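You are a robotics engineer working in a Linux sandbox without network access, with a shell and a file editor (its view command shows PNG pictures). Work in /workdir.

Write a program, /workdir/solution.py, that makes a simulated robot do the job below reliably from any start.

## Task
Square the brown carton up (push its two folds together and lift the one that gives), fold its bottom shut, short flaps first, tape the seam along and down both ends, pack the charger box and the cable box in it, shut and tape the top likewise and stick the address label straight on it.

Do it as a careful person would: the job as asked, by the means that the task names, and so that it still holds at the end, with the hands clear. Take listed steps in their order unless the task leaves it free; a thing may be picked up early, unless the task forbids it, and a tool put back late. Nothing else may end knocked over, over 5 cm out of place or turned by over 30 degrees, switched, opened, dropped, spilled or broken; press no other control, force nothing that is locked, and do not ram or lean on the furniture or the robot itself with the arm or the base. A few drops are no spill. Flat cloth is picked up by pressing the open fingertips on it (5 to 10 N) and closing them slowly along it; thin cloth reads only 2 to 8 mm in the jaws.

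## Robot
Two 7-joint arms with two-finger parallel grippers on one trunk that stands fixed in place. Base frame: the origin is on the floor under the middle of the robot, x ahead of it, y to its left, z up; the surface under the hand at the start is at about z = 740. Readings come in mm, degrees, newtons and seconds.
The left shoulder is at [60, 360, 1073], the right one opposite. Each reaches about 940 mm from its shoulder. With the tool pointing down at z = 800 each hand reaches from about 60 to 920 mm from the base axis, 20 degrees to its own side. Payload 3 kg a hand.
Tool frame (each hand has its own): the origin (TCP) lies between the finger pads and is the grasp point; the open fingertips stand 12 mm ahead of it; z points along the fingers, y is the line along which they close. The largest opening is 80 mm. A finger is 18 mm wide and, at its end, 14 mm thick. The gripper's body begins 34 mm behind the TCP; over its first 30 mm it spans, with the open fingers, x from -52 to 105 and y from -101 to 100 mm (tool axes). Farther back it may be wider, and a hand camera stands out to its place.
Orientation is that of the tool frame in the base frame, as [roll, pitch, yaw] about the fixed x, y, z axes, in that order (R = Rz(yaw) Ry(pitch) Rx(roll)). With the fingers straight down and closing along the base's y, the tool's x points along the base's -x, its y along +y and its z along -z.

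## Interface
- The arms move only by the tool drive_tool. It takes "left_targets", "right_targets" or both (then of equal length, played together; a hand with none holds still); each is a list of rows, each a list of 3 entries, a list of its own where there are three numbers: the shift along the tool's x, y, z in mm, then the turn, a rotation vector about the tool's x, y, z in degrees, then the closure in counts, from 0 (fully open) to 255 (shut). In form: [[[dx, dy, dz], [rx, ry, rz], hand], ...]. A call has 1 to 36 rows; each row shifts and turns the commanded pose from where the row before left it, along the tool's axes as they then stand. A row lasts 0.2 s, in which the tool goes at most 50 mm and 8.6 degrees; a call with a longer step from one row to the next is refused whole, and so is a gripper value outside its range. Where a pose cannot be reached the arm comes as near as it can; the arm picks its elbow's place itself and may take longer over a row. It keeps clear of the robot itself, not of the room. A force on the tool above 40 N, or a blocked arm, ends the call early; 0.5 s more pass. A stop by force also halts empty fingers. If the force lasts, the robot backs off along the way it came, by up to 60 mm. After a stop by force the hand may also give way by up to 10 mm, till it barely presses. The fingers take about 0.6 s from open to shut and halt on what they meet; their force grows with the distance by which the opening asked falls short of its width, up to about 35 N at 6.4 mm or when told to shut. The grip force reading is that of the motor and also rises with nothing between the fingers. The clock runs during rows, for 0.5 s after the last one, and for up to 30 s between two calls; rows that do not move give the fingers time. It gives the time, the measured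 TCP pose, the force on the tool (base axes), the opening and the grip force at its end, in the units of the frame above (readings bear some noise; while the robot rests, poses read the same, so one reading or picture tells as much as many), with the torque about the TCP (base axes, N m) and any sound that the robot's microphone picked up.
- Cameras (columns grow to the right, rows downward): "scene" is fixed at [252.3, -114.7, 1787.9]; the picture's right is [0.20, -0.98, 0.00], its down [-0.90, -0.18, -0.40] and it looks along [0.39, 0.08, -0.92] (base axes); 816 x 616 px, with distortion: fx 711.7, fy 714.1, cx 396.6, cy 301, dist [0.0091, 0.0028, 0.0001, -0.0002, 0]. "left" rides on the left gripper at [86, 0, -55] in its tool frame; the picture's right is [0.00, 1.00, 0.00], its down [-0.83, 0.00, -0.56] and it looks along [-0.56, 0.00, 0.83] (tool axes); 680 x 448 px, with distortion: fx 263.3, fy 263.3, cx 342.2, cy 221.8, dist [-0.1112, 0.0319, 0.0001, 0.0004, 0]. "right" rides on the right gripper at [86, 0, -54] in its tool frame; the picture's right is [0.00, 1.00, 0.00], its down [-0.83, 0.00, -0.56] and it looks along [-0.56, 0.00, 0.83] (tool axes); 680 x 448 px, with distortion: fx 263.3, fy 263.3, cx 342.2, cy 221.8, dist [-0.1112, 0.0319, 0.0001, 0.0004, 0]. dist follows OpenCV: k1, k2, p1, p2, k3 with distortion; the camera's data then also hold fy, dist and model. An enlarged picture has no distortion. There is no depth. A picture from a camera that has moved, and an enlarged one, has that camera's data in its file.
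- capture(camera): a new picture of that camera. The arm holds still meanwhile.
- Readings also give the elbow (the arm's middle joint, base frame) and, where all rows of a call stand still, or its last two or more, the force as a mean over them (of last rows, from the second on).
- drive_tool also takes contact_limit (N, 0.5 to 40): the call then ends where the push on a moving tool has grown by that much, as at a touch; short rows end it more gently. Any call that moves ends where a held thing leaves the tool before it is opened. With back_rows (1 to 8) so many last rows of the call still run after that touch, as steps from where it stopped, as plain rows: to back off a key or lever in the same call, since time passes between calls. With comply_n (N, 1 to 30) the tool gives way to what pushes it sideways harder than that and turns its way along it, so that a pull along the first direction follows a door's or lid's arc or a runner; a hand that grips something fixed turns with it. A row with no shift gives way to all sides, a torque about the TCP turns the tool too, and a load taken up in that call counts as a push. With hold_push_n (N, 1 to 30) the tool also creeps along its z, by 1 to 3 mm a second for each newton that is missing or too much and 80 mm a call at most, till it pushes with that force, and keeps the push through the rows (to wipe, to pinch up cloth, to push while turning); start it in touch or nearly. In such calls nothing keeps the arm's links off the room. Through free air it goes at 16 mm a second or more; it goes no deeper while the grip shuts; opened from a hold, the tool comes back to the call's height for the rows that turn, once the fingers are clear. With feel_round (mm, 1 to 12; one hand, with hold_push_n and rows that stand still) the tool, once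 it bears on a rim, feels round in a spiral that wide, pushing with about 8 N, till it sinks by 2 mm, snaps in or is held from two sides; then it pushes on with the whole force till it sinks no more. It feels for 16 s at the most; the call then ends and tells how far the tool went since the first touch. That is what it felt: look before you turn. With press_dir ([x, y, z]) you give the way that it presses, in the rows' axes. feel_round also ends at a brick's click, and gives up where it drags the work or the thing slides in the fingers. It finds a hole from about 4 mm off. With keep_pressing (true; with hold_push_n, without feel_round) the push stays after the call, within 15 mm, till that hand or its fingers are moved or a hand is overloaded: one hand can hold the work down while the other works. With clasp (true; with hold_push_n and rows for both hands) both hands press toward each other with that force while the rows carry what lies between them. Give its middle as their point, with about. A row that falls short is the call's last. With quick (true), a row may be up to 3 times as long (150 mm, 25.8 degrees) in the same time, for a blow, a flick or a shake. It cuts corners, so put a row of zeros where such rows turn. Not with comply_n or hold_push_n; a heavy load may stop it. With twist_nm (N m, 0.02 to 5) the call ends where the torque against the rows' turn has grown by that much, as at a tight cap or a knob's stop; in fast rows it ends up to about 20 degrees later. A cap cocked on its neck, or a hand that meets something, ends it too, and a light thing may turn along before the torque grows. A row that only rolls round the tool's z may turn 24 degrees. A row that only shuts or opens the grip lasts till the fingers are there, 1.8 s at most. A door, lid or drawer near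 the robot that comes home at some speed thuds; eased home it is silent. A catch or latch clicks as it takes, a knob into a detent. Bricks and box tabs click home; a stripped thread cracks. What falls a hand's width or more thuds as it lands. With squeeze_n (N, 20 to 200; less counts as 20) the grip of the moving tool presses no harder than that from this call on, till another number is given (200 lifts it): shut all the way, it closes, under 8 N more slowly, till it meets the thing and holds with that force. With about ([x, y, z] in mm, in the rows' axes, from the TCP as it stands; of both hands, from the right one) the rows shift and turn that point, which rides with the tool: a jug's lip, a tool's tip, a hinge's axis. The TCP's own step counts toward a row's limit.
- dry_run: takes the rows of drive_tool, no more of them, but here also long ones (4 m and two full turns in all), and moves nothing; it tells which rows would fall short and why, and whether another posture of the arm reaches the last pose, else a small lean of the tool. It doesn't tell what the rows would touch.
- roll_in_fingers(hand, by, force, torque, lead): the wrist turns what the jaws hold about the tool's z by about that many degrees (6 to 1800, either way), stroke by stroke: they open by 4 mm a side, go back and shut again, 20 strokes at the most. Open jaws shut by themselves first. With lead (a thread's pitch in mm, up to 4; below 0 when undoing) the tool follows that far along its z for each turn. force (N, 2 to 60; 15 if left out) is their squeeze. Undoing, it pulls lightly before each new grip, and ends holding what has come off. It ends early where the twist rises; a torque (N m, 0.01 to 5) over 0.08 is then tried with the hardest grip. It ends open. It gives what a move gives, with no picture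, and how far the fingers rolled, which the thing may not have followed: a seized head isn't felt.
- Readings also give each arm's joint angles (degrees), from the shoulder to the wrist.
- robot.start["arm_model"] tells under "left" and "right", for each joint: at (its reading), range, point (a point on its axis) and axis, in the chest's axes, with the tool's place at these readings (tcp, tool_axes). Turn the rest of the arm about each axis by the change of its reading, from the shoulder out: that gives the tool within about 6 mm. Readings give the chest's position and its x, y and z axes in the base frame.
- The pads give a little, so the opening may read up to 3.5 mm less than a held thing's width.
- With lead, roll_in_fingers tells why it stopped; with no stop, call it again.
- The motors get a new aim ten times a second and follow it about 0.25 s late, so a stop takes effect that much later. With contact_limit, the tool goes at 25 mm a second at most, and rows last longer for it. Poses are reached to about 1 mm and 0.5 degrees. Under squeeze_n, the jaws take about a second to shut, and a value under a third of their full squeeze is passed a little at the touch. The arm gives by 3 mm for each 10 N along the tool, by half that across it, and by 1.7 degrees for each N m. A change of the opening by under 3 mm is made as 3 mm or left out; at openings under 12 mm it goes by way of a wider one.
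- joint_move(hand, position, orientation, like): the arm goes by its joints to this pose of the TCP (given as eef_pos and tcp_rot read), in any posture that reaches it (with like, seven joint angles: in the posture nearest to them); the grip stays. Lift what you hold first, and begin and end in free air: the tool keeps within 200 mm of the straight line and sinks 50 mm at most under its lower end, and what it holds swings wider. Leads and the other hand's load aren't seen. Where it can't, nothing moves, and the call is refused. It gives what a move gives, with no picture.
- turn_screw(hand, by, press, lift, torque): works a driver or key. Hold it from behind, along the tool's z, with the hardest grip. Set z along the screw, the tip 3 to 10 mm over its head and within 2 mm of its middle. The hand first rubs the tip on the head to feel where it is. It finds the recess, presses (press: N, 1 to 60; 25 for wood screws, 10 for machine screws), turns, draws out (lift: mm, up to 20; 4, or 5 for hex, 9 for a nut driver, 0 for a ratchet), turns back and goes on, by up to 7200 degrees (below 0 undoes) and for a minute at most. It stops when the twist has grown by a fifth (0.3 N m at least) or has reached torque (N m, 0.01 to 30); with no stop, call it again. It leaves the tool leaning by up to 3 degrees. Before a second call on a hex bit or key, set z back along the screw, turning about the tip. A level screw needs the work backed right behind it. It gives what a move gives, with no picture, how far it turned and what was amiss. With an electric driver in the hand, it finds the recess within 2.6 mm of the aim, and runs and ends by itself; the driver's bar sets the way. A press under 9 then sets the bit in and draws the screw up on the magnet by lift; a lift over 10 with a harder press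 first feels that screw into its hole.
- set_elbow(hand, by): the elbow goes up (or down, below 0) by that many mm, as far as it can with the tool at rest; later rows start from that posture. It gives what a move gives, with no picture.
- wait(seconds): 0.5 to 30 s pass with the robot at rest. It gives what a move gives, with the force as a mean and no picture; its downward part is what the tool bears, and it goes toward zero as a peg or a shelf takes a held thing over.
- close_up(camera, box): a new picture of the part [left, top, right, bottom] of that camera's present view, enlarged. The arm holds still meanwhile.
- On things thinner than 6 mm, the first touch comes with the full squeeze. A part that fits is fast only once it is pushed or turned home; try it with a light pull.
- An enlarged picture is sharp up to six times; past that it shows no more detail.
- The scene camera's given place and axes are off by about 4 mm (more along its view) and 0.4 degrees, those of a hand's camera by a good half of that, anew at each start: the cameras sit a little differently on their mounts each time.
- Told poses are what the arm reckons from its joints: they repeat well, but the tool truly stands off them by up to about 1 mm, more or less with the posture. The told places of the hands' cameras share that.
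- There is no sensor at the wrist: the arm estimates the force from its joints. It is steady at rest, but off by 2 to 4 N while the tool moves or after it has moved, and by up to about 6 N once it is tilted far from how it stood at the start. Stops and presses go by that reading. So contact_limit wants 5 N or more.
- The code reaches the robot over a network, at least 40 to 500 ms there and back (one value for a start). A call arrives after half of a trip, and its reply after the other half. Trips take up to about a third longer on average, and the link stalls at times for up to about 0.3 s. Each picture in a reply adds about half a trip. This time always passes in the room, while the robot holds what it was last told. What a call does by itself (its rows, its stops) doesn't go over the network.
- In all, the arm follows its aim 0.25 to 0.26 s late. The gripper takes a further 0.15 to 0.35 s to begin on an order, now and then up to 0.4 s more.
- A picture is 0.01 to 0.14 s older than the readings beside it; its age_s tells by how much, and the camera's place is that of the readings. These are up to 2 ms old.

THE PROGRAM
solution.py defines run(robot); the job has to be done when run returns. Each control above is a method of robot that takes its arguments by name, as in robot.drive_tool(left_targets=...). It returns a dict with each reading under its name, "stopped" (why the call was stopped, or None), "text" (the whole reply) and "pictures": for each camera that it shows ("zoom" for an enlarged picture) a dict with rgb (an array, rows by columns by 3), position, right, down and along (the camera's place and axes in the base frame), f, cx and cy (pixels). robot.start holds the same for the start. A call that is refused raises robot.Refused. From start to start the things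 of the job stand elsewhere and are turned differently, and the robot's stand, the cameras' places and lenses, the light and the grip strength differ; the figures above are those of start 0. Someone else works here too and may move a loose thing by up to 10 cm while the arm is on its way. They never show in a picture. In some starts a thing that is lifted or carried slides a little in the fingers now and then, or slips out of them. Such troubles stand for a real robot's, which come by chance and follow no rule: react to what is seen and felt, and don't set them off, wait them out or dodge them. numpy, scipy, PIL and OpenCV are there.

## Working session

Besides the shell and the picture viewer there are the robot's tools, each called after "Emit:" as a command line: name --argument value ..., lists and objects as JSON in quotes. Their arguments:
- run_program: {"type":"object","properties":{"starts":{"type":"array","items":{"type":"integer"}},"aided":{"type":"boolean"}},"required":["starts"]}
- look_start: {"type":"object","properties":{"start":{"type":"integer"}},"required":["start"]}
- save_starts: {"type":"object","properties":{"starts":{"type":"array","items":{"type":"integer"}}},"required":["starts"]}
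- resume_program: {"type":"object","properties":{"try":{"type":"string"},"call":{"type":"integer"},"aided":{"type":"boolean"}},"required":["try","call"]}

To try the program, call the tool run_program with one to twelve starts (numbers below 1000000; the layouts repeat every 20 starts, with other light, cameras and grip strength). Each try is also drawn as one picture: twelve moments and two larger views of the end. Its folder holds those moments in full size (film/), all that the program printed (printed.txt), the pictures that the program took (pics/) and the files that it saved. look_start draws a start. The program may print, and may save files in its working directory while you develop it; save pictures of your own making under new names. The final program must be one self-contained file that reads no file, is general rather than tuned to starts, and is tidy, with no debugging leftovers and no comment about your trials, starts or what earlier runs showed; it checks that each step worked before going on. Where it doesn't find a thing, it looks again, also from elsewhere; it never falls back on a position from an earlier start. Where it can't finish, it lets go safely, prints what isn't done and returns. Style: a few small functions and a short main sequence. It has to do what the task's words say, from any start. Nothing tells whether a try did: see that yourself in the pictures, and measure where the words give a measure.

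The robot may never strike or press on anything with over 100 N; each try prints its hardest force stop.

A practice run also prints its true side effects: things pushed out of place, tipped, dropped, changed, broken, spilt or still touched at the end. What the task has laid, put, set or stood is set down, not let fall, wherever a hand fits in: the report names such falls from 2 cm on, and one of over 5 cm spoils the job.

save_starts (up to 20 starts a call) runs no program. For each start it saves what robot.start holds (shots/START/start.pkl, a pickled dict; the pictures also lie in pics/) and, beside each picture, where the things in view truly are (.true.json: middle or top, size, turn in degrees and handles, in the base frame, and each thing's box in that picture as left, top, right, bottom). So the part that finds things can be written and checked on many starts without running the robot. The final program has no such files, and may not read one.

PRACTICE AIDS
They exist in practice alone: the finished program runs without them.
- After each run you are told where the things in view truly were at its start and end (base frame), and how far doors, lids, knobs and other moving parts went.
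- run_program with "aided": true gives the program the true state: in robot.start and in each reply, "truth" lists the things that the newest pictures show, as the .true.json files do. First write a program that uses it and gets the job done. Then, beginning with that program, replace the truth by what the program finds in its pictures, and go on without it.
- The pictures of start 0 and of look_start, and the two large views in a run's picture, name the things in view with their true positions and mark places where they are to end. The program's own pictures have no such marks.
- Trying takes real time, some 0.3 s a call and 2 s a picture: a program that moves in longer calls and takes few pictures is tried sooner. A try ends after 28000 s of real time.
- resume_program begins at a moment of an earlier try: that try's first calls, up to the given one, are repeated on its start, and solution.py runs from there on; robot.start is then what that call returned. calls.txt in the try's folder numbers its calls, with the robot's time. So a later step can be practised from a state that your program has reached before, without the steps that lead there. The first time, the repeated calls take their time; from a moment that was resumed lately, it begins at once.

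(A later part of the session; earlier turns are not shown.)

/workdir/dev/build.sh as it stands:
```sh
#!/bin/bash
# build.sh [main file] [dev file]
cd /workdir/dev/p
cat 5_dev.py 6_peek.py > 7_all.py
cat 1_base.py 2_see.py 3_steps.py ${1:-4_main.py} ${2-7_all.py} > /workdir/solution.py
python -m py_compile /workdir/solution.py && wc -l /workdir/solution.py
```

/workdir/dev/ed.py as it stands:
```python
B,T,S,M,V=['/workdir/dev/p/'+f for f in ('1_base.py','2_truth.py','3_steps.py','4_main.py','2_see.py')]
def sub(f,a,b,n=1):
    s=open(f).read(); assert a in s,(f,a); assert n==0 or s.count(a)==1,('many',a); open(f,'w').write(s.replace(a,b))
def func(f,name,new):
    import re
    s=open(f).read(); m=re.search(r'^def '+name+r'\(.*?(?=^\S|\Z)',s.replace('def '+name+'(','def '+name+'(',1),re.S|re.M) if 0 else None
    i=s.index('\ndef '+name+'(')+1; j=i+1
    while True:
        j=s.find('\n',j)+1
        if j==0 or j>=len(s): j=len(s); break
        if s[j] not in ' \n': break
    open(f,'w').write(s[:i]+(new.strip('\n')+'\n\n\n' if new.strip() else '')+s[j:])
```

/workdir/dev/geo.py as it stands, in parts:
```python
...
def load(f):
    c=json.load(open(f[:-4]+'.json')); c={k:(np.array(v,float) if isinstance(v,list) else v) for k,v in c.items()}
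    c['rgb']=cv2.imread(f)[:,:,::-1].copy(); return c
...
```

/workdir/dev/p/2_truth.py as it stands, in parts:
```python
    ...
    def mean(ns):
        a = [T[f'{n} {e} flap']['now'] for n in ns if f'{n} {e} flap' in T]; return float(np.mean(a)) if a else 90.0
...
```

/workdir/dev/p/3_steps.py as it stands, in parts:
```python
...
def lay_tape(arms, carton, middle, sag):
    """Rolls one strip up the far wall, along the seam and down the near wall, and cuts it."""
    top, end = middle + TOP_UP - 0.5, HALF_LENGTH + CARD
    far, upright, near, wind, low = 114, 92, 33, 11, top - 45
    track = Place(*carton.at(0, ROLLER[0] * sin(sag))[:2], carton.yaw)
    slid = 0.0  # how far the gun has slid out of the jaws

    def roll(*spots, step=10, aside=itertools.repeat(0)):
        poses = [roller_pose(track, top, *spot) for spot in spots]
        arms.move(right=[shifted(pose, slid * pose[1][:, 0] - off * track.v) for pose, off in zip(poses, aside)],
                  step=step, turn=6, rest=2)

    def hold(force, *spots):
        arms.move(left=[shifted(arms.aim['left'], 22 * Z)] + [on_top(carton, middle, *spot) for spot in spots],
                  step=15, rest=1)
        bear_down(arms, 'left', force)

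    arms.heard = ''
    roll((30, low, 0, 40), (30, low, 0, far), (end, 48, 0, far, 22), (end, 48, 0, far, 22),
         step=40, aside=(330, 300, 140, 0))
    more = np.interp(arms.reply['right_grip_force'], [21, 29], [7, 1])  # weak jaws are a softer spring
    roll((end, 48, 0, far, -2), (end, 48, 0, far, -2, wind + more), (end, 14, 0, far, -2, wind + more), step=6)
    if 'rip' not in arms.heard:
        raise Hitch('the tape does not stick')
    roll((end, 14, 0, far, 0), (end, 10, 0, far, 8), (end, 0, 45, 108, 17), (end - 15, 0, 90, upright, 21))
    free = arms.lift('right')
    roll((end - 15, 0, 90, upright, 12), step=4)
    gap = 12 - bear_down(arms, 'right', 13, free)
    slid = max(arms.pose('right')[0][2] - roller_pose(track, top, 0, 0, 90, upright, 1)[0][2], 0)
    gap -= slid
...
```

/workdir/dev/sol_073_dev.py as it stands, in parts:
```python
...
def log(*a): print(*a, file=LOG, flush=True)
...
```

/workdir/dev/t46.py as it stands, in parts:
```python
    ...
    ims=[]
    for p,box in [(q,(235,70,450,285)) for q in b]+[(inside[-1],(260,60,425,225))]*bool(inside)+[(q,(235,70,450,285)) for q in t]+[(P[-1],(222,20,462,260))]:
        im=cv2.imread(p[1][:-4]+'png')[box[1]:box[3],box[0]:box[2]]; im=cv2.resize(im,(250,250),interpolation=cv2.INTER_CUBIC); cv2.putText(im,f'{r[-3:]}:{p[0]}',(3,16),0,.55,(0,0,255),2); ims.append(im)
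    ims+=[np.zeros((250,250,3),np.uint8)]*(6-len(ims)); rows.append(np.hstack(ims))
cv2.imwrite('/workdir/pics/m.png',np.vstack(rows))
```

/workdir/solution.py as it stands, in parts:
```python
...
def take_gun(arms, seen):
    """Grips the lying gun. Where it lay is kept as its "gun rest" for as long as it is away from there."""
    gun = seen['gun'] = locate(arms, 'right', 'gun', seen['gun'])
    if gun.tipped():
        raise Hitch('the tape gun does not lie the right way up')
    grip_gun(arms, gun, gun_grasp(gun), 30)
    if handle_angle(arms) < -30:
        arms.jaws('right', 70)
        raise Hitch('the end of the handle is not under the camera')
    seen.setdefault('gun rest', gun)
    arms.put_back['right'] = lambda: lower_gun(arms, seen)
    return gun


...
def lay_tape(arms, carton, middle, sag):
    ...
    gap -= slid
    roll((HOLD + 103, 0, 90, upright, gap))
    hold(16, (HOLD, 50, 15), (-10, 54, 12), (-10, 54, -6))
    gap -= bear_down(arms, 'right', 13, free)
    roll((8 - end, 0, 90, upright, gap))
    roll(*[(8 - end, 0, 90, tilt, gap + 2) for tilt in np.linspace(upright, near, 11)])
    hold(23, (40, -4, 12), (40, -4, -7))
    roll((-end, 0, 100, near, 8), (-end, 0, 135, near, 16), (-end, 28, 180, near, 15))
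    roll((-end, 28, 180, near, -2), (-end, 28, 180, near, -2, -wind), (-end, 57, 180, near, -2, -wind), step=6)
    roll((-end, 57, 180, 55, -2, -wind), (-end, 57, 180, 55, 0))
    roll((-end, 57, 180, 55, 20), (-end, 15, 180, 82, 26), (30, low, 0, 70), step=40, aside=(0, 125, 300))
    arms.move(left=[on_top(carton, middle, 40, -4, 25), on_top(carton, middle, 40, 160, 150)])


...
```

View /workdir/pics/m.png

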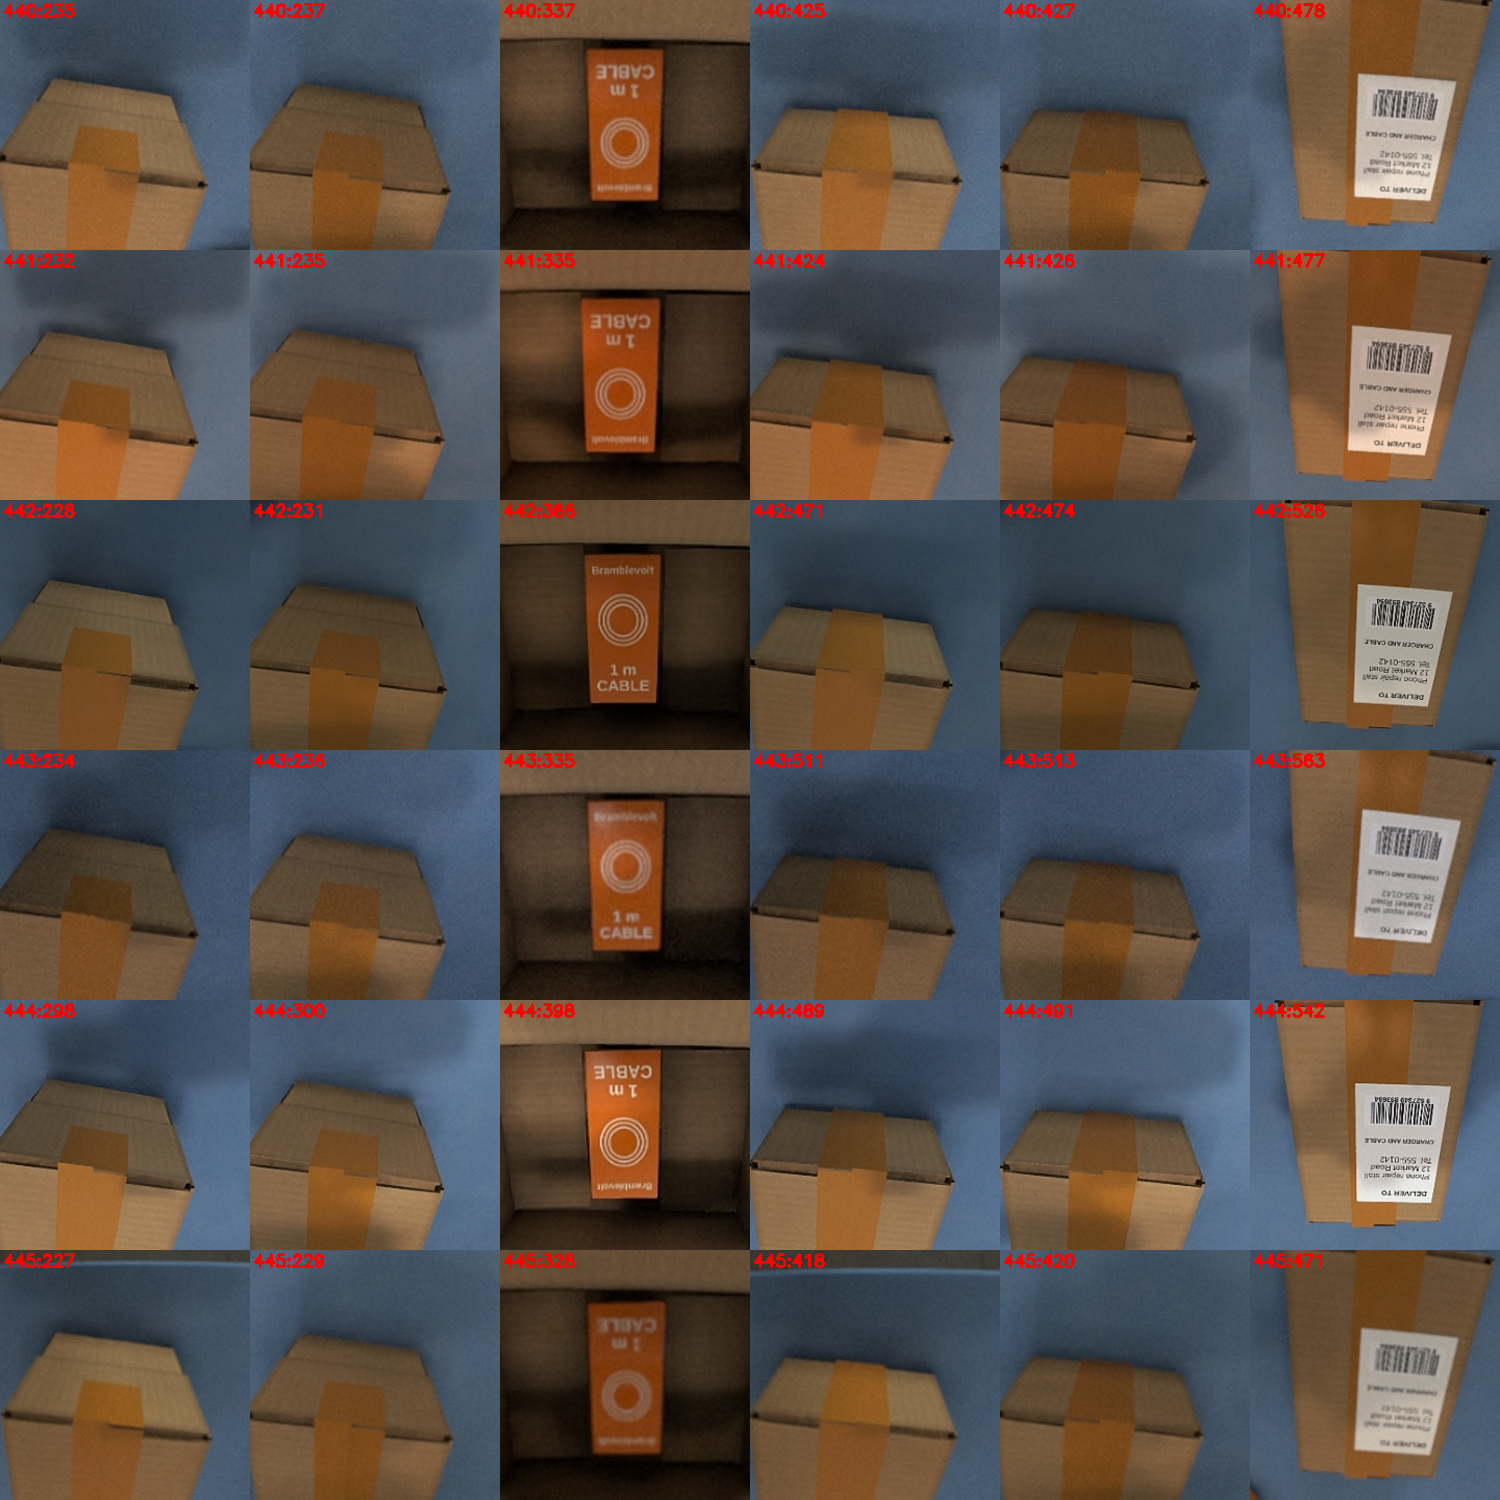

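```bash
cd /workdir/dev; python - <<'E'
s=open('t46.py').read()
s=s.replace("    ims=[]\n","""    def blue(p):
        im=cv2.imread(p[1][:-4]+'png')[90:200,300:390].astype(float)+4; return (np.log(im[...,0]/im[...,2])>0.5).mean()
    inside=inside and [max(inside[-4:-1] or inside,key=lambda p:blue(p)*(abs(p[2]['position'][2]-inside[-1][2]['position'][2])<3)),inside[-1]]
    ims=[]
""").replace("[(inside[-1],(260,60,425,225))]*bool(inside)","[(q,(260,60,425,225)) for q in inside]").replace("(250,250)","(215,215)").replace("(250,250,3)","(215,215,3)").replace("6-len","7-len")
open('t46.py','w').write(s)
E
python t46.py 075_start44{6,7,8,9} 075_start45{0,1}
```

```text
(no output)
```

View /workdir/pics/m.png

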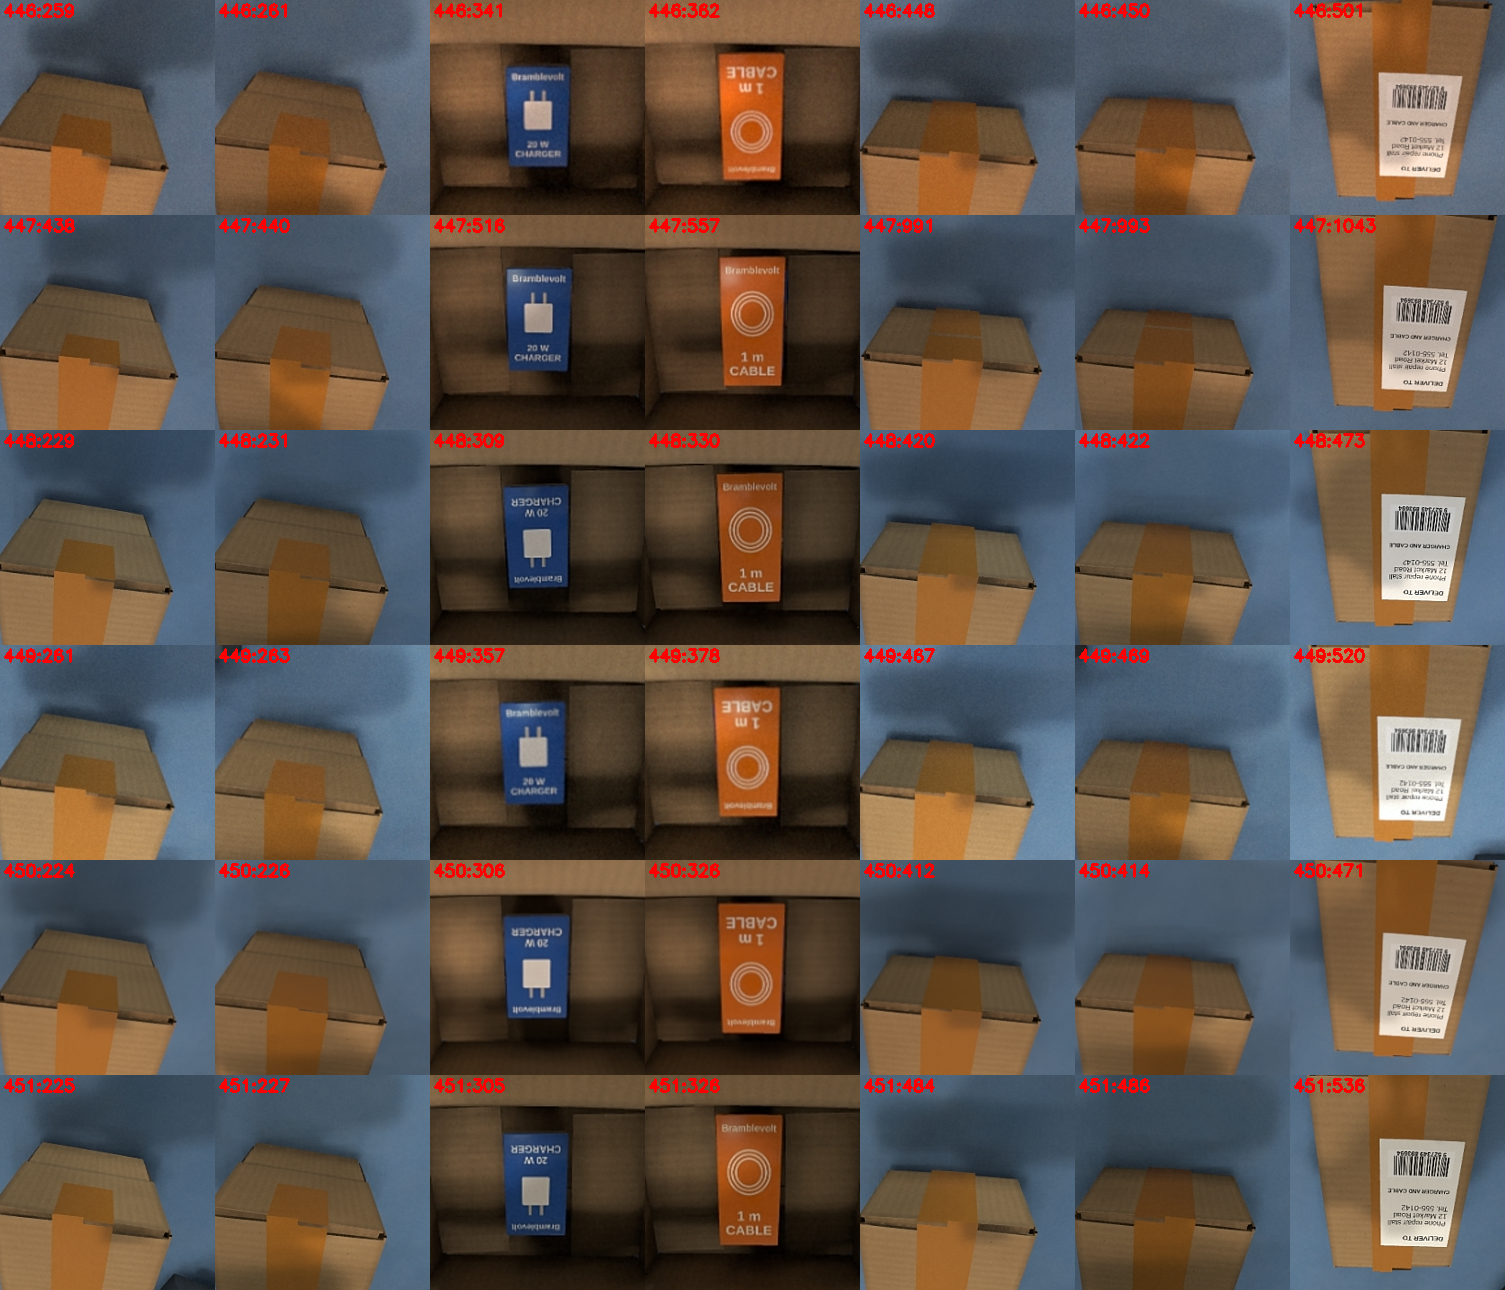

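```bash
cd /workdir/dev; cat > t47.py <<'E'
import sys,glob,json,cv2,numpy as np
r=glob.glob(f'/workdir/runs/{sys.argv[1]}')[0]
P=[(int(f.split('/')[-1].split('_')[0]),f,json.load(open(f))) for f in glob.glob(r+'/pics/*_left.json')]; P.sort(key=lambda p:p[0])
T=[p for p in P if min(abs(p[2]['position'][2]-z) for z in (1084,1017))<6 and abs(p[2]['along'][2]+0.83)<0.01 and abs(p[2]['along'][1])<0.03 and abs(p[2]['position'][1]+30)<70]
ims=[]
for p in T:
    im=cv2.imread(p[1][:-4]+'png')[80:320,222:462]; im=cv2.resize(np.clip(im*1.4,0,255).astype('u1'),(250,250),interpolation=cv2.INTER_CUBIC); cv2.putText(im,f'{p[0]} z{p[2]["position"][2]:.0f} x{p[2]["position"][0]:.0f}',(3,16),0,.55,(0,0,255),2); ims.append(im)
ims+=[0*ims[0]]*(-len(ims)%6)
cv2.imwrite('/workdir/pics/m.png',np.vstack([np.hstack(ims[i:i+6]) for i in range(0,len(ims),6)]))
E
python t47.py 075_start447
```

```text
(no output)
```

View /workdir/pics/m.png

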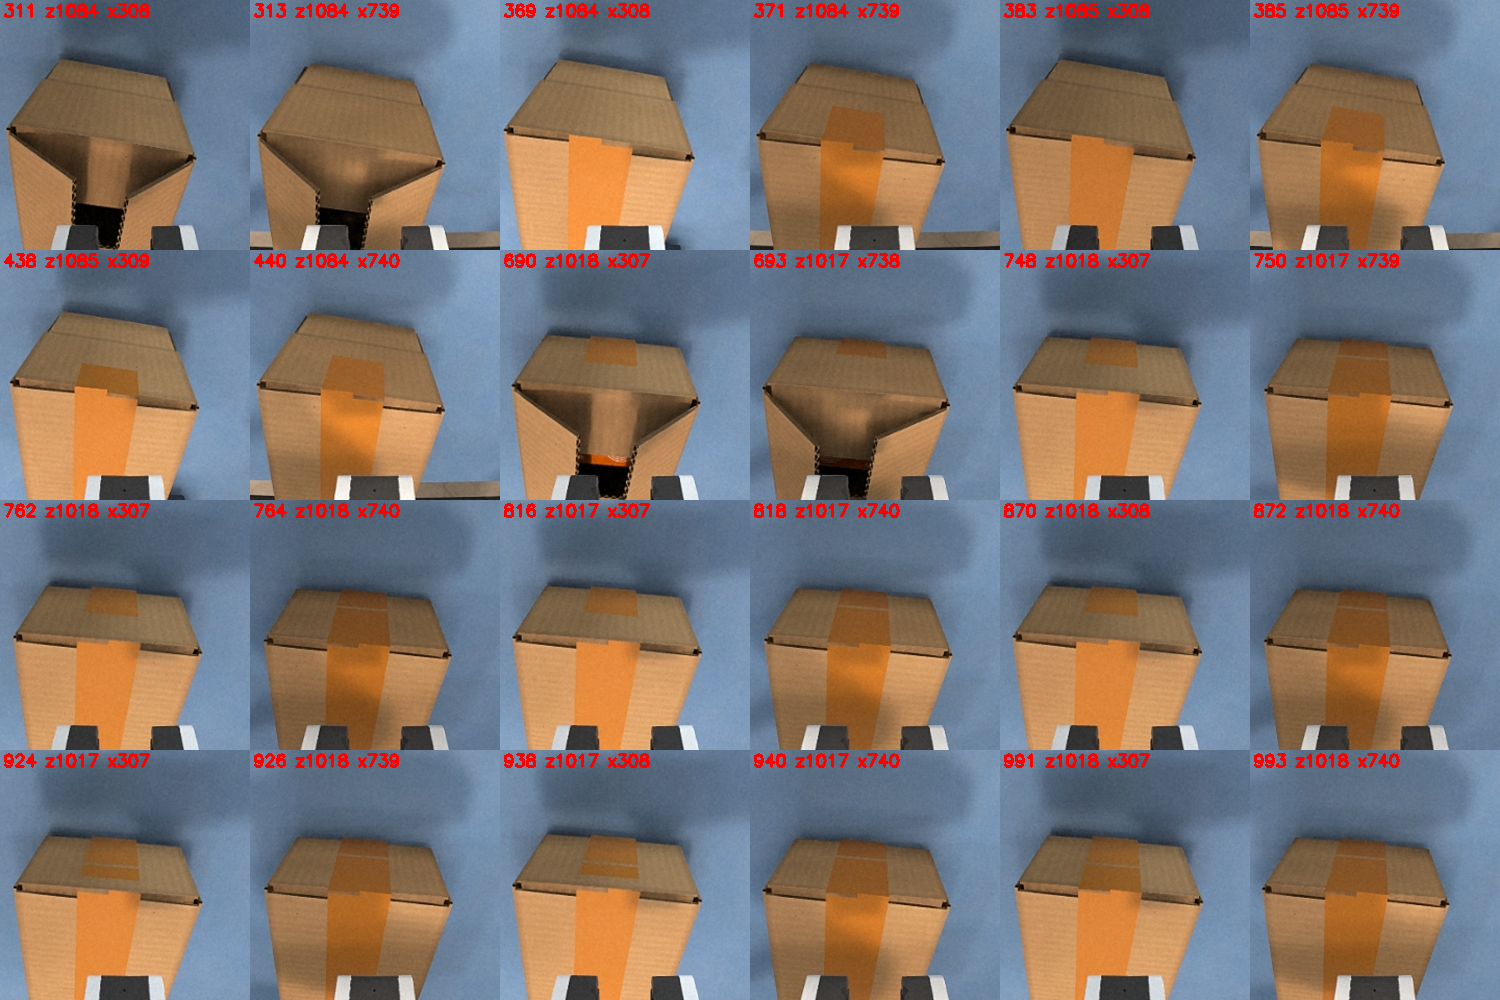

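```bash
cd /workdir/dev; cat > t48.py <<'E'
import glob,re,numpy as np
out=[]
for f in sorted(glob.glob('/workdir/runs/0[67][0-9]_start*/log.txt')):
    if int(f[14:17])<67: continue
    src=open(f.replace('log.txt','solution.py')).read().split('\n')
    near=[i+1 for i,l in enumerate(src) if '(-end, 28, 180, near, -2), ' in l]
    if not near: continue
    L=open(f).read().split('\n')
    for i,l in enumerate(L):
        if f'lay_tape:{near[0]} ' in l:
            def rd(l):
                m=re.search(r'R(\[[^]]*\]) F(\[[^]]*\]) T(\[[^]]*\]) o([\d.]+) g(\d+)',l); return [eval(x) for x in m.groups()]
            def lf(l):
                m=re.search(r'L(\[[^]]*\]) F(\[[^]]*\])',l); return [eval(x) for x in m.groups()]
            a,b=rd(L[i-1]),rd(l)
            g=next((x.strip() for x in L[i:i+40] if x.startswith(('  gaps','HITCH'))),'')[:30]
            gs=[int(x) for y in L[max(0,i-22):i] for x in re.findall(r'R\[.* o2[12]\.\d g(\d+)',y)]
            out.append((np.median(gs),f"{f[14:26]} z{b[0][2]} g{np.median(gs):.0f} o{b[3]} dFx{b[1][0]-a[1][0]} dTy{b[2][1]-a[2][1]:.1f} LF{lf(l)[1]} {l.split('heard:')[1][:22] if 'heard' in l else ''} | {g}"))
out.sort(); print(len(out))
for i,(g,s) in enumerate(out):
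    if i<26 or 'gaps -> 0' not in s and 'gaps' in s or i%12==0: print(s)
E
python t48.py
```

```text
117
073_start412 z923 g20 o26.9 dFx-2 dTy0.5 LF[-1, 2, 21]  rip | gaps -> 0
073_start412 z991 g20 o26.2 dFx-2 dTy0.3 LF[-2, 2, 21]  rip | gaps -> 0
067_start226 z920 g22 o26.5 dFx-3 dTy0.6 LF[0, 1, 22]  rip, snap, rip | gaps -> 0
067_start226 z986 g22 o25.6 dFx-7 dTy0.6 LF[0, 2, 22]  rip | gaps -> 0
068_start307 z920 g22 o27.0 dFx-6 dTy0.6 LF[-5, 4, 21]  snap, rip, snap, rip | gaps -> 2
068_start308 z919 g22 o25.0 dFx-5 dTy0.8 LF[2, -5, 21]  rip, snap, rip | gaps -> 0
069_start314 z988 g22 o26.9 dFx-2 dTy0.6 LF[2, 1, 22]  rip | HITCH ['shut_and_tape:1211', '
070_start409 z988 g22 o25.9 dFx-6 dTy0.5 LF[0, 2, 21]  rip | gaps -> 0
073_start408 z986 g22 o24.8 dFx-4 dTy0.7 LF[0, 0, 20]  rip | gaps -> 0
067_start228 z920 g23 o26.6 dFx-2 dTy0.4 LF[4, 4, 21]  rip, snap, rip | gaps -> 0
067_start228 z988 g23 o26.6 dFx-2 dTy0.4 LF[4, 5, 22]  rip | gaps -> 0
068_start307 z919 g23 o27.0 dFx-5 dTy0.6 LF[-1, 2, 23]  rip, snap, rip | HITCH ['shut_and_tape:1211', '
070_start405 z922 g23 o27.2 dFx-4 dTy0.6 LF[0, 0, 20]  rip, snap, rip | gaps -> 0
070_start405 z990 g23 o26.9 dFx-6 dTy0.6 LF[-2, 1, 23]  rip | gaps -> 0
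070_start408 z920 g23 o25.6 dFx-5 dTy0.7 LF[1, -2, 19]  rip, snap, rip | gaps -> 0
070_start408 z988 g23 o25.2 dFx-4 dTy0.9 LF[1, 0, 20]  rip | gaps -> 0
073_start408 z919 g23 o25.9 dFx-2 dTy0.4 LF[3, -1, 22]  rip, snap, rip | gaps -> 0
074_start429 z921 g23 o26.8 dFx-4 dTy0.6 LF[-2, -1, 20]  rip, snap, rip | gaps -> 0
074_start429 z988 g23 o26.8 dFx-3 dTy0.5 LF[-2, -3, 21]  rip | gaps -> 0
067_start231 z988 g24 o25.9 dFx-4 dTy0.5 LF[4, 0, 18]  rip | gaps -> 0
070_start401 z921 g24 o26.9 dFx-5 dTy0.8 LF[-2, 1, 22]  rip, snap, rip | gaps -> 0
070_start401 z987 g24 o26.3 dFx-5 dTy0.7 LF[-2, 1, 21]  rip | gaps -> 0
070_start402 z987 g24 o23.8 dFx-5 dTy0.6 LF[-2, 2, 19]  rip, rip | gaps -> 0
070_start409 z920 g24 o25.6 dFx-6 dTy0.8 LF[1, 0, 22]  rip, snap, rip | gaps -> 0
073_start413 z922 g24 o26.4 dFx-4 dTy0.6 LF[0, 1, 23]  rip, snap, rip | gaps -> 0
073_start415 z989 g24 o25.7 dFx-6 dTy0.7 LF[2, 0, 22]  rip | gaps -> 0
071_start334 z987 g25 o26.4 dFx-2 dTy0.6 LF[5, 2, 19]  rip | gaps -> 0
072_start342 z987 g26 o26.6 dFx-7 dTy1.1 LF[2, -1, 21]  rip | gaps -> 11
072_start330 z987 g27 o26.8 dFx-7 dTy0.7 LF[-1, 1, 21]  rip | gaps -> 0
070_start406 z919 g28 o26.2 dFx-6 dTy0.9 LF[-2, 2, 20]  rip, snap, rip | gaps -> 0
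072_start342 z986 g28 o25.9 dFx-10 dTy0.9 LF[1, 0, 23]  rip | gaps -> 8
072_start342 z986 g28 o26.2 dFx-6 dTy1.0 LF[0, -1, 21]  rip | gaps -> 8
072_start342 z986 g28 o26.2 dFx-7 dTy0.7 LF[2, -2, 19]  rip | gaps -> 8
072_start342 z986 g28 o26.9 dFx-7 dTy0.7 LF[1, -1, 19]  rip | gaps -> 8
069_start321 z987 g29 o25.5 dFx-6 dTy1.1 LF[1, 2, 20]  rip | HITCH ['shut_and_tape:1212', '
073_start414 z920 g30 o25.6 dFx-9 dTy0.9 LF[3, -2, 20]  rip, snap, rip | gaps -> 0
067_start220 z986 g32 o25.8 dFx-6 dTy0.5 LF[1, 1, 22]  rip | gaps -> 0
072_start337 z987 g32 o26.1 dFx-6 dTy0.8 LF[-2, 4, 21]  rip | gaps -> 10
072_start337 z988 g32 o25.8 dFx-6 dTy0.8 LF[-2, 3, 21]  rip | gaps -> 10
072_start340 z986 g32 o25.5 dFx-6 dTy0.7 LF[-4, 0, 22]  rip | gaps -> 0
```

```bash
cd /workdir/dev; sed -e "s/'(-end, 28, 180, near, -2), '/'(end, 48, 0, far, -2), '/" -e "s/if i<26 or.*: print/if i<30 or i%10==0: print/" -e "s/max(0,i-22):i\]/max(0,i-1):i+9]/" t48.py > t49.py; python t49.py; grep -n "lay_tape" /workdir/runs/073_start412/log.txt | sed -E 's/L\[.*(R\[)/\1/' | head -14
```

```text
170
069_start320 z1021 g20 o22.0 dFx-1 dTy0.1 LF[-2, -1, 22]  | HITCH ['shut_and_tape:1211', '
069_start320 z1021 g20 o60.3 dFx1 dTy-0.1 LF[-2, -1, 22]  thud | HITCH ['shut_and_tape:1211', '
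071_start335 z1055 g21 o28.7 dFx4 dTy-0.8 LF[-4, 3, 21]  rip, rip | HITCH ['shut_and_tape:1219', '
072_start335 z1028 g21 o28.3 dFx5 dTy-0.7 LF[-3, 3, 21]  rip | HITCH ['shut_and_tape:1227', '
072_start335 z1055 g21 o28.5 dFx5 dTy-0.7 LF[-4, 3, 21]  rip, rip | HITCH ['shut_and_tape:1227', '
067_start226 z1054 g22 o26.5 dFx6 dTy-1.0 LF[-2, 2, 21]  rip, rip | gaps -> 0
067_start226 z989 g22 o27.1 dFx8 dTy-0.9 LF[-2, 2, 21]  rip, rip | gaps -> 0
068_start307 z989 g22 o25.5 dFx5 dTy-0.8 LF[-4, 3, 23]  rip, rip | gaps -> 2
068_start308 z989 g22 o25.6 dFx7 dTy-0.8 LF[-1, -5, 20]  rip, rip | gaps -> 0
069_start310 z1057 g22 o25.9 dFx6 dTy-0.9 LF[-2, 3, 19]  rip, rip | HITCH ['shut_and_tape:1211', '
069_start314 z1057 g22 o27.5 dFx3 dTy-0.6 LF[-3, 2, 21]  rip, rip | HITCH ['shut_and_tape:1211', '
070_start409 z1055 g22 o26.1 dFx3 dTy-0.9 LF[-3, 2, 21]  rip, rip | gaps -> 0
070_start408 z1054 g22 o26.3 dFx6 dTy-1.0 LF[-1, 1, 18]  rip, rip | gaps -> 0
067_start228 z1054 g23 o27.2 dFx4 dTy-0.9 LF[1, 4, 21]  rip, rip | gaps -> 0
067_start228 z989 g23 o27.5 dFx6 dTy-0.6 LF[-2, 2, 20]  rip, rip | gaps -> 0
068_start302 z979 g23 o0.0 dFx-1 dTy0.1 LF[2, -2, 5]  | HITCH ['shut_and_tape:1210', '
068_start307 z990 g23 o25.1 dFx5 dTy-0.9 LF[-2, 1, 22]  rip, rip | HITCH ['shut_and_tape:1211', '
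069_start313 z1055 g23 o26.8 dFx6 dTy-1.0 LF[-4, -1, 21]  rip, rip | HITCH ['shut_and_tape:1211', '
069_start318 z1055 g23 o27.4 dFx5 dTy-0.6 LF[-2, 1, 19]  rip, rip | HITCH ['shut_and_tape:1211', '
070_start405 z1057 g23 o27.5 dFx4 dTy-0.6 LF[-2, 2, 20]  rip, rip | gaps -> 0
070_start405 z988 g23 o27.2 dFx6 dTy-0.8 LF[-3, 1, 20]  rip, rip | gaps -> 0
070_start408 z988 g23 o26.3 dFx5 dTy-0.7 LF[2, 0, 19]  rip, rip | gaps -> 0
070_start401 z1054 g24 o27.2 dFx5 dTy-0.6 LF[-4, 0, 19]  rip, rip | gaps -> 0
070_start401 z990 g24 o26.9 dFx5 dTy-0.8 LF[-3, 2, 19]  rip, rip | gaps -> 0
070_start402 z1056 g24 o25.8 dFx6 dTy-1.0 LF[-5, 2, 19]  rip, rip | gaps -> 0
070_start409 z989 g24 o27.2 dFx6 dTy-0.7 LF[-3, 1, 20]  rip, rip | gaps -> 0
067_start231 z1055 g24 o25.6 dFx8 dTy-0.9 LF[-2, 1, 21]  rip, rip | gaps -> 0
068_start306 z1058 g25 o26.5 dFx6 dTy-0.9 LF[0, 2, 19]  rip, rip | gaps -> 0
068_start308 z1056 g25 o25.3 dFx3 dTy-0.7 LF[0, -4, 21]  rip, rip | gaps -> 0
070_start402 z990 g25 o25.8 dFx5 dTy-1.1 LF[-3, 4, 21]  rip, rip | gaps -> 0
070_start403 z1055 g25 o26.7 dFx4 dTy-1.1 LF[-2, 0, 20]  rip, rip | gaps -> 0
071_start330 z1057 g26 o23.6 dFx0 dTy0.1 LF[-1, 0, 22]  | HITCH ['shut_and_tape:1219', '
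068_start309 z1055 g28 o25.1 dFx7 dTy-1.0 LF[-5, -1, 19]  rip, rip | gaps -> 0
067_start221 z988 g30 o25.1 dFx5 dTy-1.1 LF[-2, 1, 22]  rip, rip | gaps -> 0
067_start227 z988 g32 o25.2 dFx6 dTy-1.0 LF[-3, -4, 20]  rip, rip | gaps -> 0
067_start225 z1054 g33 o25.5 dFx7 dTy-1.2 LF[-6, -1, 21]  rip, rip | HITCH ['shut_and_tape:1197', '
073_start408 z988 g24 o25.6 dFx4 dTy-0.8 LF[1, -1, 19]  rip, rip | gaps -> 0
072_start342 z1054 g28 o25.0 dFx6 dTy-1.4 LF[1, 0, 22]  rip, rip | gaps -> 8
072_start338 z1055 g30 o25.4 dFx6 dTy-1.1 LF[-4, -2, 21]  rip, rip | HITCH ['shut_and_tape:1227', '
072_start342 z1038 gnan o60.5 dFx-4 dTy1.1 LF[0, -2, 21]  snap, thud | HITCH ['shut_and_tape:1227', '
074_start429 z1056 g23 o27.0 dFx5 dTy-0.7 LF[-5, -1, 22]  rip, rip | gaps -> 0
074_start422 z1057 g26 o25.1 dFx9 dTy-1.2 LF[-6, 4, 20]  rip, rip | gaps -> 0
074_start423 z988 g28 o25.7 dFx8 dTy-1.4 LF[-3, -3, 20]  rip, rip | gaps -> 0
074_start421 z1056 g30 o25.1 dFx7 dTy-0.8 LF[1, 1, 20]  rip, rip | gaps -> 0
181:#173 t404 lay_tape:1193 R[765,-81,1023] F[0,3,-4] T[-0.0,0.0,0.1] o22.1 g20 q[-10,42,24,90,89,66,71]
182:#174 t408 lay_tape:1196 R[743,-78,1057] F[5,2,-6] T[0.0,-0.8,0.2] o28.5 g21 q[-12,36,26,96,91,66,89] heard: rip, rip
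183:#175 t413 lay_tape:1199 R[653,-63,1131] F[1,2,-5] T[0.3,0.2,0.2] o22.1 g20 q[-15,15,30,115,99,68,51]
184:#176 t414 lay_tape:1201 R[652,-63,1122] F[2,2,-4] T[0.1,0.3,0.4] o22.1 g19 q[-15,16,30,115,99,68,50]
189:#180 t420 lay_tape:1205 R[613,-56,1118] F[1,2,4] T[0.2,0.4,0.2] o22.1 g20 q[-16,10,31,123,103,69,48] heard: rip
190:#181 t423 lay_tape:1206 R[613,-56,1118] F[1,3,4] T[0.4,0.4,0.3] o22.1 g20 q[-16,10,31,123,103,69,48]
195:#184 t430 lay_tape:1208 R[474,-33,1117] F[2,3,9] T[0.2,0.7,0.2] o22.1 g20 q[-11,-13,32,147,116,74,45] heard: rip, rip, rip
196:#185 t437 lay_tape:1209 R[290,-4,1058] F[0,3,1] T[0.1,-0.2,0.2] o22.1 g20 q[2,-41,49,173,147,77,-13]
197:#186 t440 lay_tape:1210 R[290,-3,1058] F[0,4,1] T[0.0,-0.1,0.3] o22.1 g20 q[2,-41,49,173,147,77,-13]
201:#189 t446 lay_tape:1211 R[256,2,1022] F[-1,3,-5] T[0.3,0.4,0.0] o22.1 g20 q[45,-24,6,174,146,66,-39]
202:#190 t449 lay_tape:1212 R[272,0,991] F[-3,2,-4] T[0.2,0.7,0.2] o26.2 g20 q[40,-15,5,172,143,72,-53] heard: rip
203:#191 t452 lay_tape:1213 R[332,-10,1036] F[0,3,-6] T[0.4,0.3,0.3] o25.3 g20 q[38,-18,-2,166,131,67,-12] heard: snap
204:#192 t456 lay_tape:1214 R[485,-339,980] F[1,2,-5] T[0.2,0.2,0.4] o22.1 g20 q[13,16,-40,140,79,107,4]
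205:#193 t457 lay_tape:1215 R[485,-339,980] F[2,3,-6] T[0.5,0.3,0.4] o22.1 g20 q[13,16,-40,140,79,107,4]
numpy/_core/fromnumeric.py:3860: RuntimeWarning: Mean of empty slice.
  return _methods._mean(a, axis=axis, dtype=dtype,
numpy/_core/_methods.py:144: RuntimeWarning: invalid value encountered in scalar divide
  ret = ret.dtype.type(ret / rcount)
```

```bash
cd /workdir/dev; python - <<'E'
from ed import *
sub(S,"far, upright, near, wind, low = 114, 92, 33, 11, top - 45","far, upright, near, low = 114, 92, 33, top - 45")
sub(S,"""    more = np.interp(arms.reply['right_grip_force'], [21, 29], [7, 1])  # weak jaws are a softer spring
    roll((end, 48, 0, far, -2), (end, 48, 0, far, -2, wind + more), (end, 14, 0, far, -2, wind + more), step=6)""",
"""    wind = np.interp(arms.reply['right_grip_force'], [21, 29], [18, 12])  # weak jaws are a softer spring
    roll((end, 48, 0, far, -2), (end, 48, 0, far, -2, wind), (end, 14, 0, far, -2, wind), step=6)""")
E
tail -62 /workdir/runs/075_start450/calls.txt | tr '\n' ';'; echo; tail -45 /workdir/runs/075_start445/calls.txt | tr '\n' ';'; ls /workdir/runs/075_start450/pics/*.png | tail -14 | xargs -n1 basename | tr '\n' ' '
```

```text
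358 862.5 s drive_tool;359 866.3 s drive_tool;360 866.5 s capture;361 869.0 s drive_tool;362 869.2 s capture;363 874.6 s drive_tool;364 874.8 s capture;365 880.4 s drive_tool;366 882.8 s joint_move;367 885.3 s drive_tool;368 885.5 s capture;369 889.4 s drive_tool;370 891.9 s drive_tool;371 893.4 s drive_tool;372 895.0 s drive_tool;373 896.4 s drive_tool;374 897.6 s drive_tool;375 900.4 s drive_tool;376 901.6 s drive_tool;377 903.7 s drive_tool;378 907.4 s drive_tool;379 907.5 s capture;380 910.6 s drive_tool;381 910.8 s capture;382 913.8 s drive_tool;383 917.1 s drive_tool;384 921.2 s drive_tool;385 922.1 s drive_tool;386 924.9 s drive_tool;387 925.1 s capture;388 925.4 s capture;389 929.0 s drive_tool;390 929.2 s capture;391 933.3 s drive_tool;392 934.6 s drive_tool;393 937.5 s drive_tool;394 937.7 s capture;395 940.5 s drive_tool;396 943.6 s drive_tool;397 946.9 s drive_tool;398 948.5 s drive_tool;399 952.5 s drive_tool;400 954.4 s drive_tool;401 956.1 s wait;402 958.2 s drive_tool;403 960.5 s drive_tool;404 963.8 s drive_tool;405 965.9 s drive_tool;406 968.4 s drive_tool;407 971.8 s drive_tool;408 974.7 s drive_tool;409 974.8 s capture;410 977.1 s drive_tool;411 977.3 s capture;412 979.5 s drive_tool;413 987.4 s drive_tool;414 988.9 s drive_tool;415 990.4 s drive_tool;416 990.5 s capture;417 992.8 s drive_tool;418 993.0 s capture;419 996.5 s drive_tool;
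375 859.1 s drive_tool;376 860.5 s drive_tool;377 862.0 s drive_tool;378 863.2 s drive_tool;379 864.4 s drive_tool;380 865.6 s drive_tool;381 868.6 s drive_tool;382 869.8 s drive_tool;383 871.8 s drive_tool;384 875.4 s drive_tool;385 875.5 s capture;386 878.3 s drive_tool;387 878.4 s capture;388 881.3 s drive_tool;389 884.5 s drive_tool;390 888.5 s drive_tool;391 889.3 s drive_tool;392 891.5 s drive_tool;393 891.6 s capture;394 891.8 s capture;395 894.9 s drive_tool;396 894.9 s capture;397 898.2 s drive_tool;398 899.4 s drive_tool;399 902.2 s drive_tool;400 902.3 s capture;401 904.8 s drive_tool;402 907.8 s drive_tool;403 912.1 s drive_tool;404 913.7 s drive_tool;405 917.5 s drive_tool;406 920.1 s drive_tool;407 923.3 s drive_tool;408 926.1 s drive_tool;409 927.3 s drive_tool;410 929.4 s drive_tool;411 932.8 s drive_tool;412 935.8 s drive_tool;413 943.6 s drive_tool;414 945.1 s drive_tool;415 946.5 s drive_tool;416 946.6 s capture;417 948.7 s drive_tool;418 948.8 s capture;419 952.1 s drive_tool;410_left.png 412_left.png 414_left.png 418_left.png 430_left.png 432_left.png 438_left.png 439_right.png 441_left.png 446_left.png 461_left.png 463_left.png 469_left.png 471_left.png 
```

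```bash
cd /workdir/dev; python - <<'E'
from ed import *
sub(S,'''"""Grips the lying gun. Where it lay is kept as its "gun rest" for as long as it is away from there."""''',
'''"""Grips the lying gun. Where it first lay is kept as its "gun rest" for as long as it is away from there."""''')
sub(S,"    seen.setdefault('gun rest', gun)\n","    seen['gun rest'] = seen.setdefault('first gun place', gun)\n")
E
./build.sh; grep -n "gun rest\|first gun" /workdir/solution.py
```

```text
1459 /workdir/solution.py
1058:    """Grips the lying gun. Where it first lay is kept as its "gun rest" for as long as it is away from there."""
1066:    seen['gun rest'] = seen.setdefault('first gun place', gun)
1090:    rest = seen['gun rest']
1095:    seen['gun'] = seen.pop('gun rest')
1245:    if 'gun rest' in seen:
```

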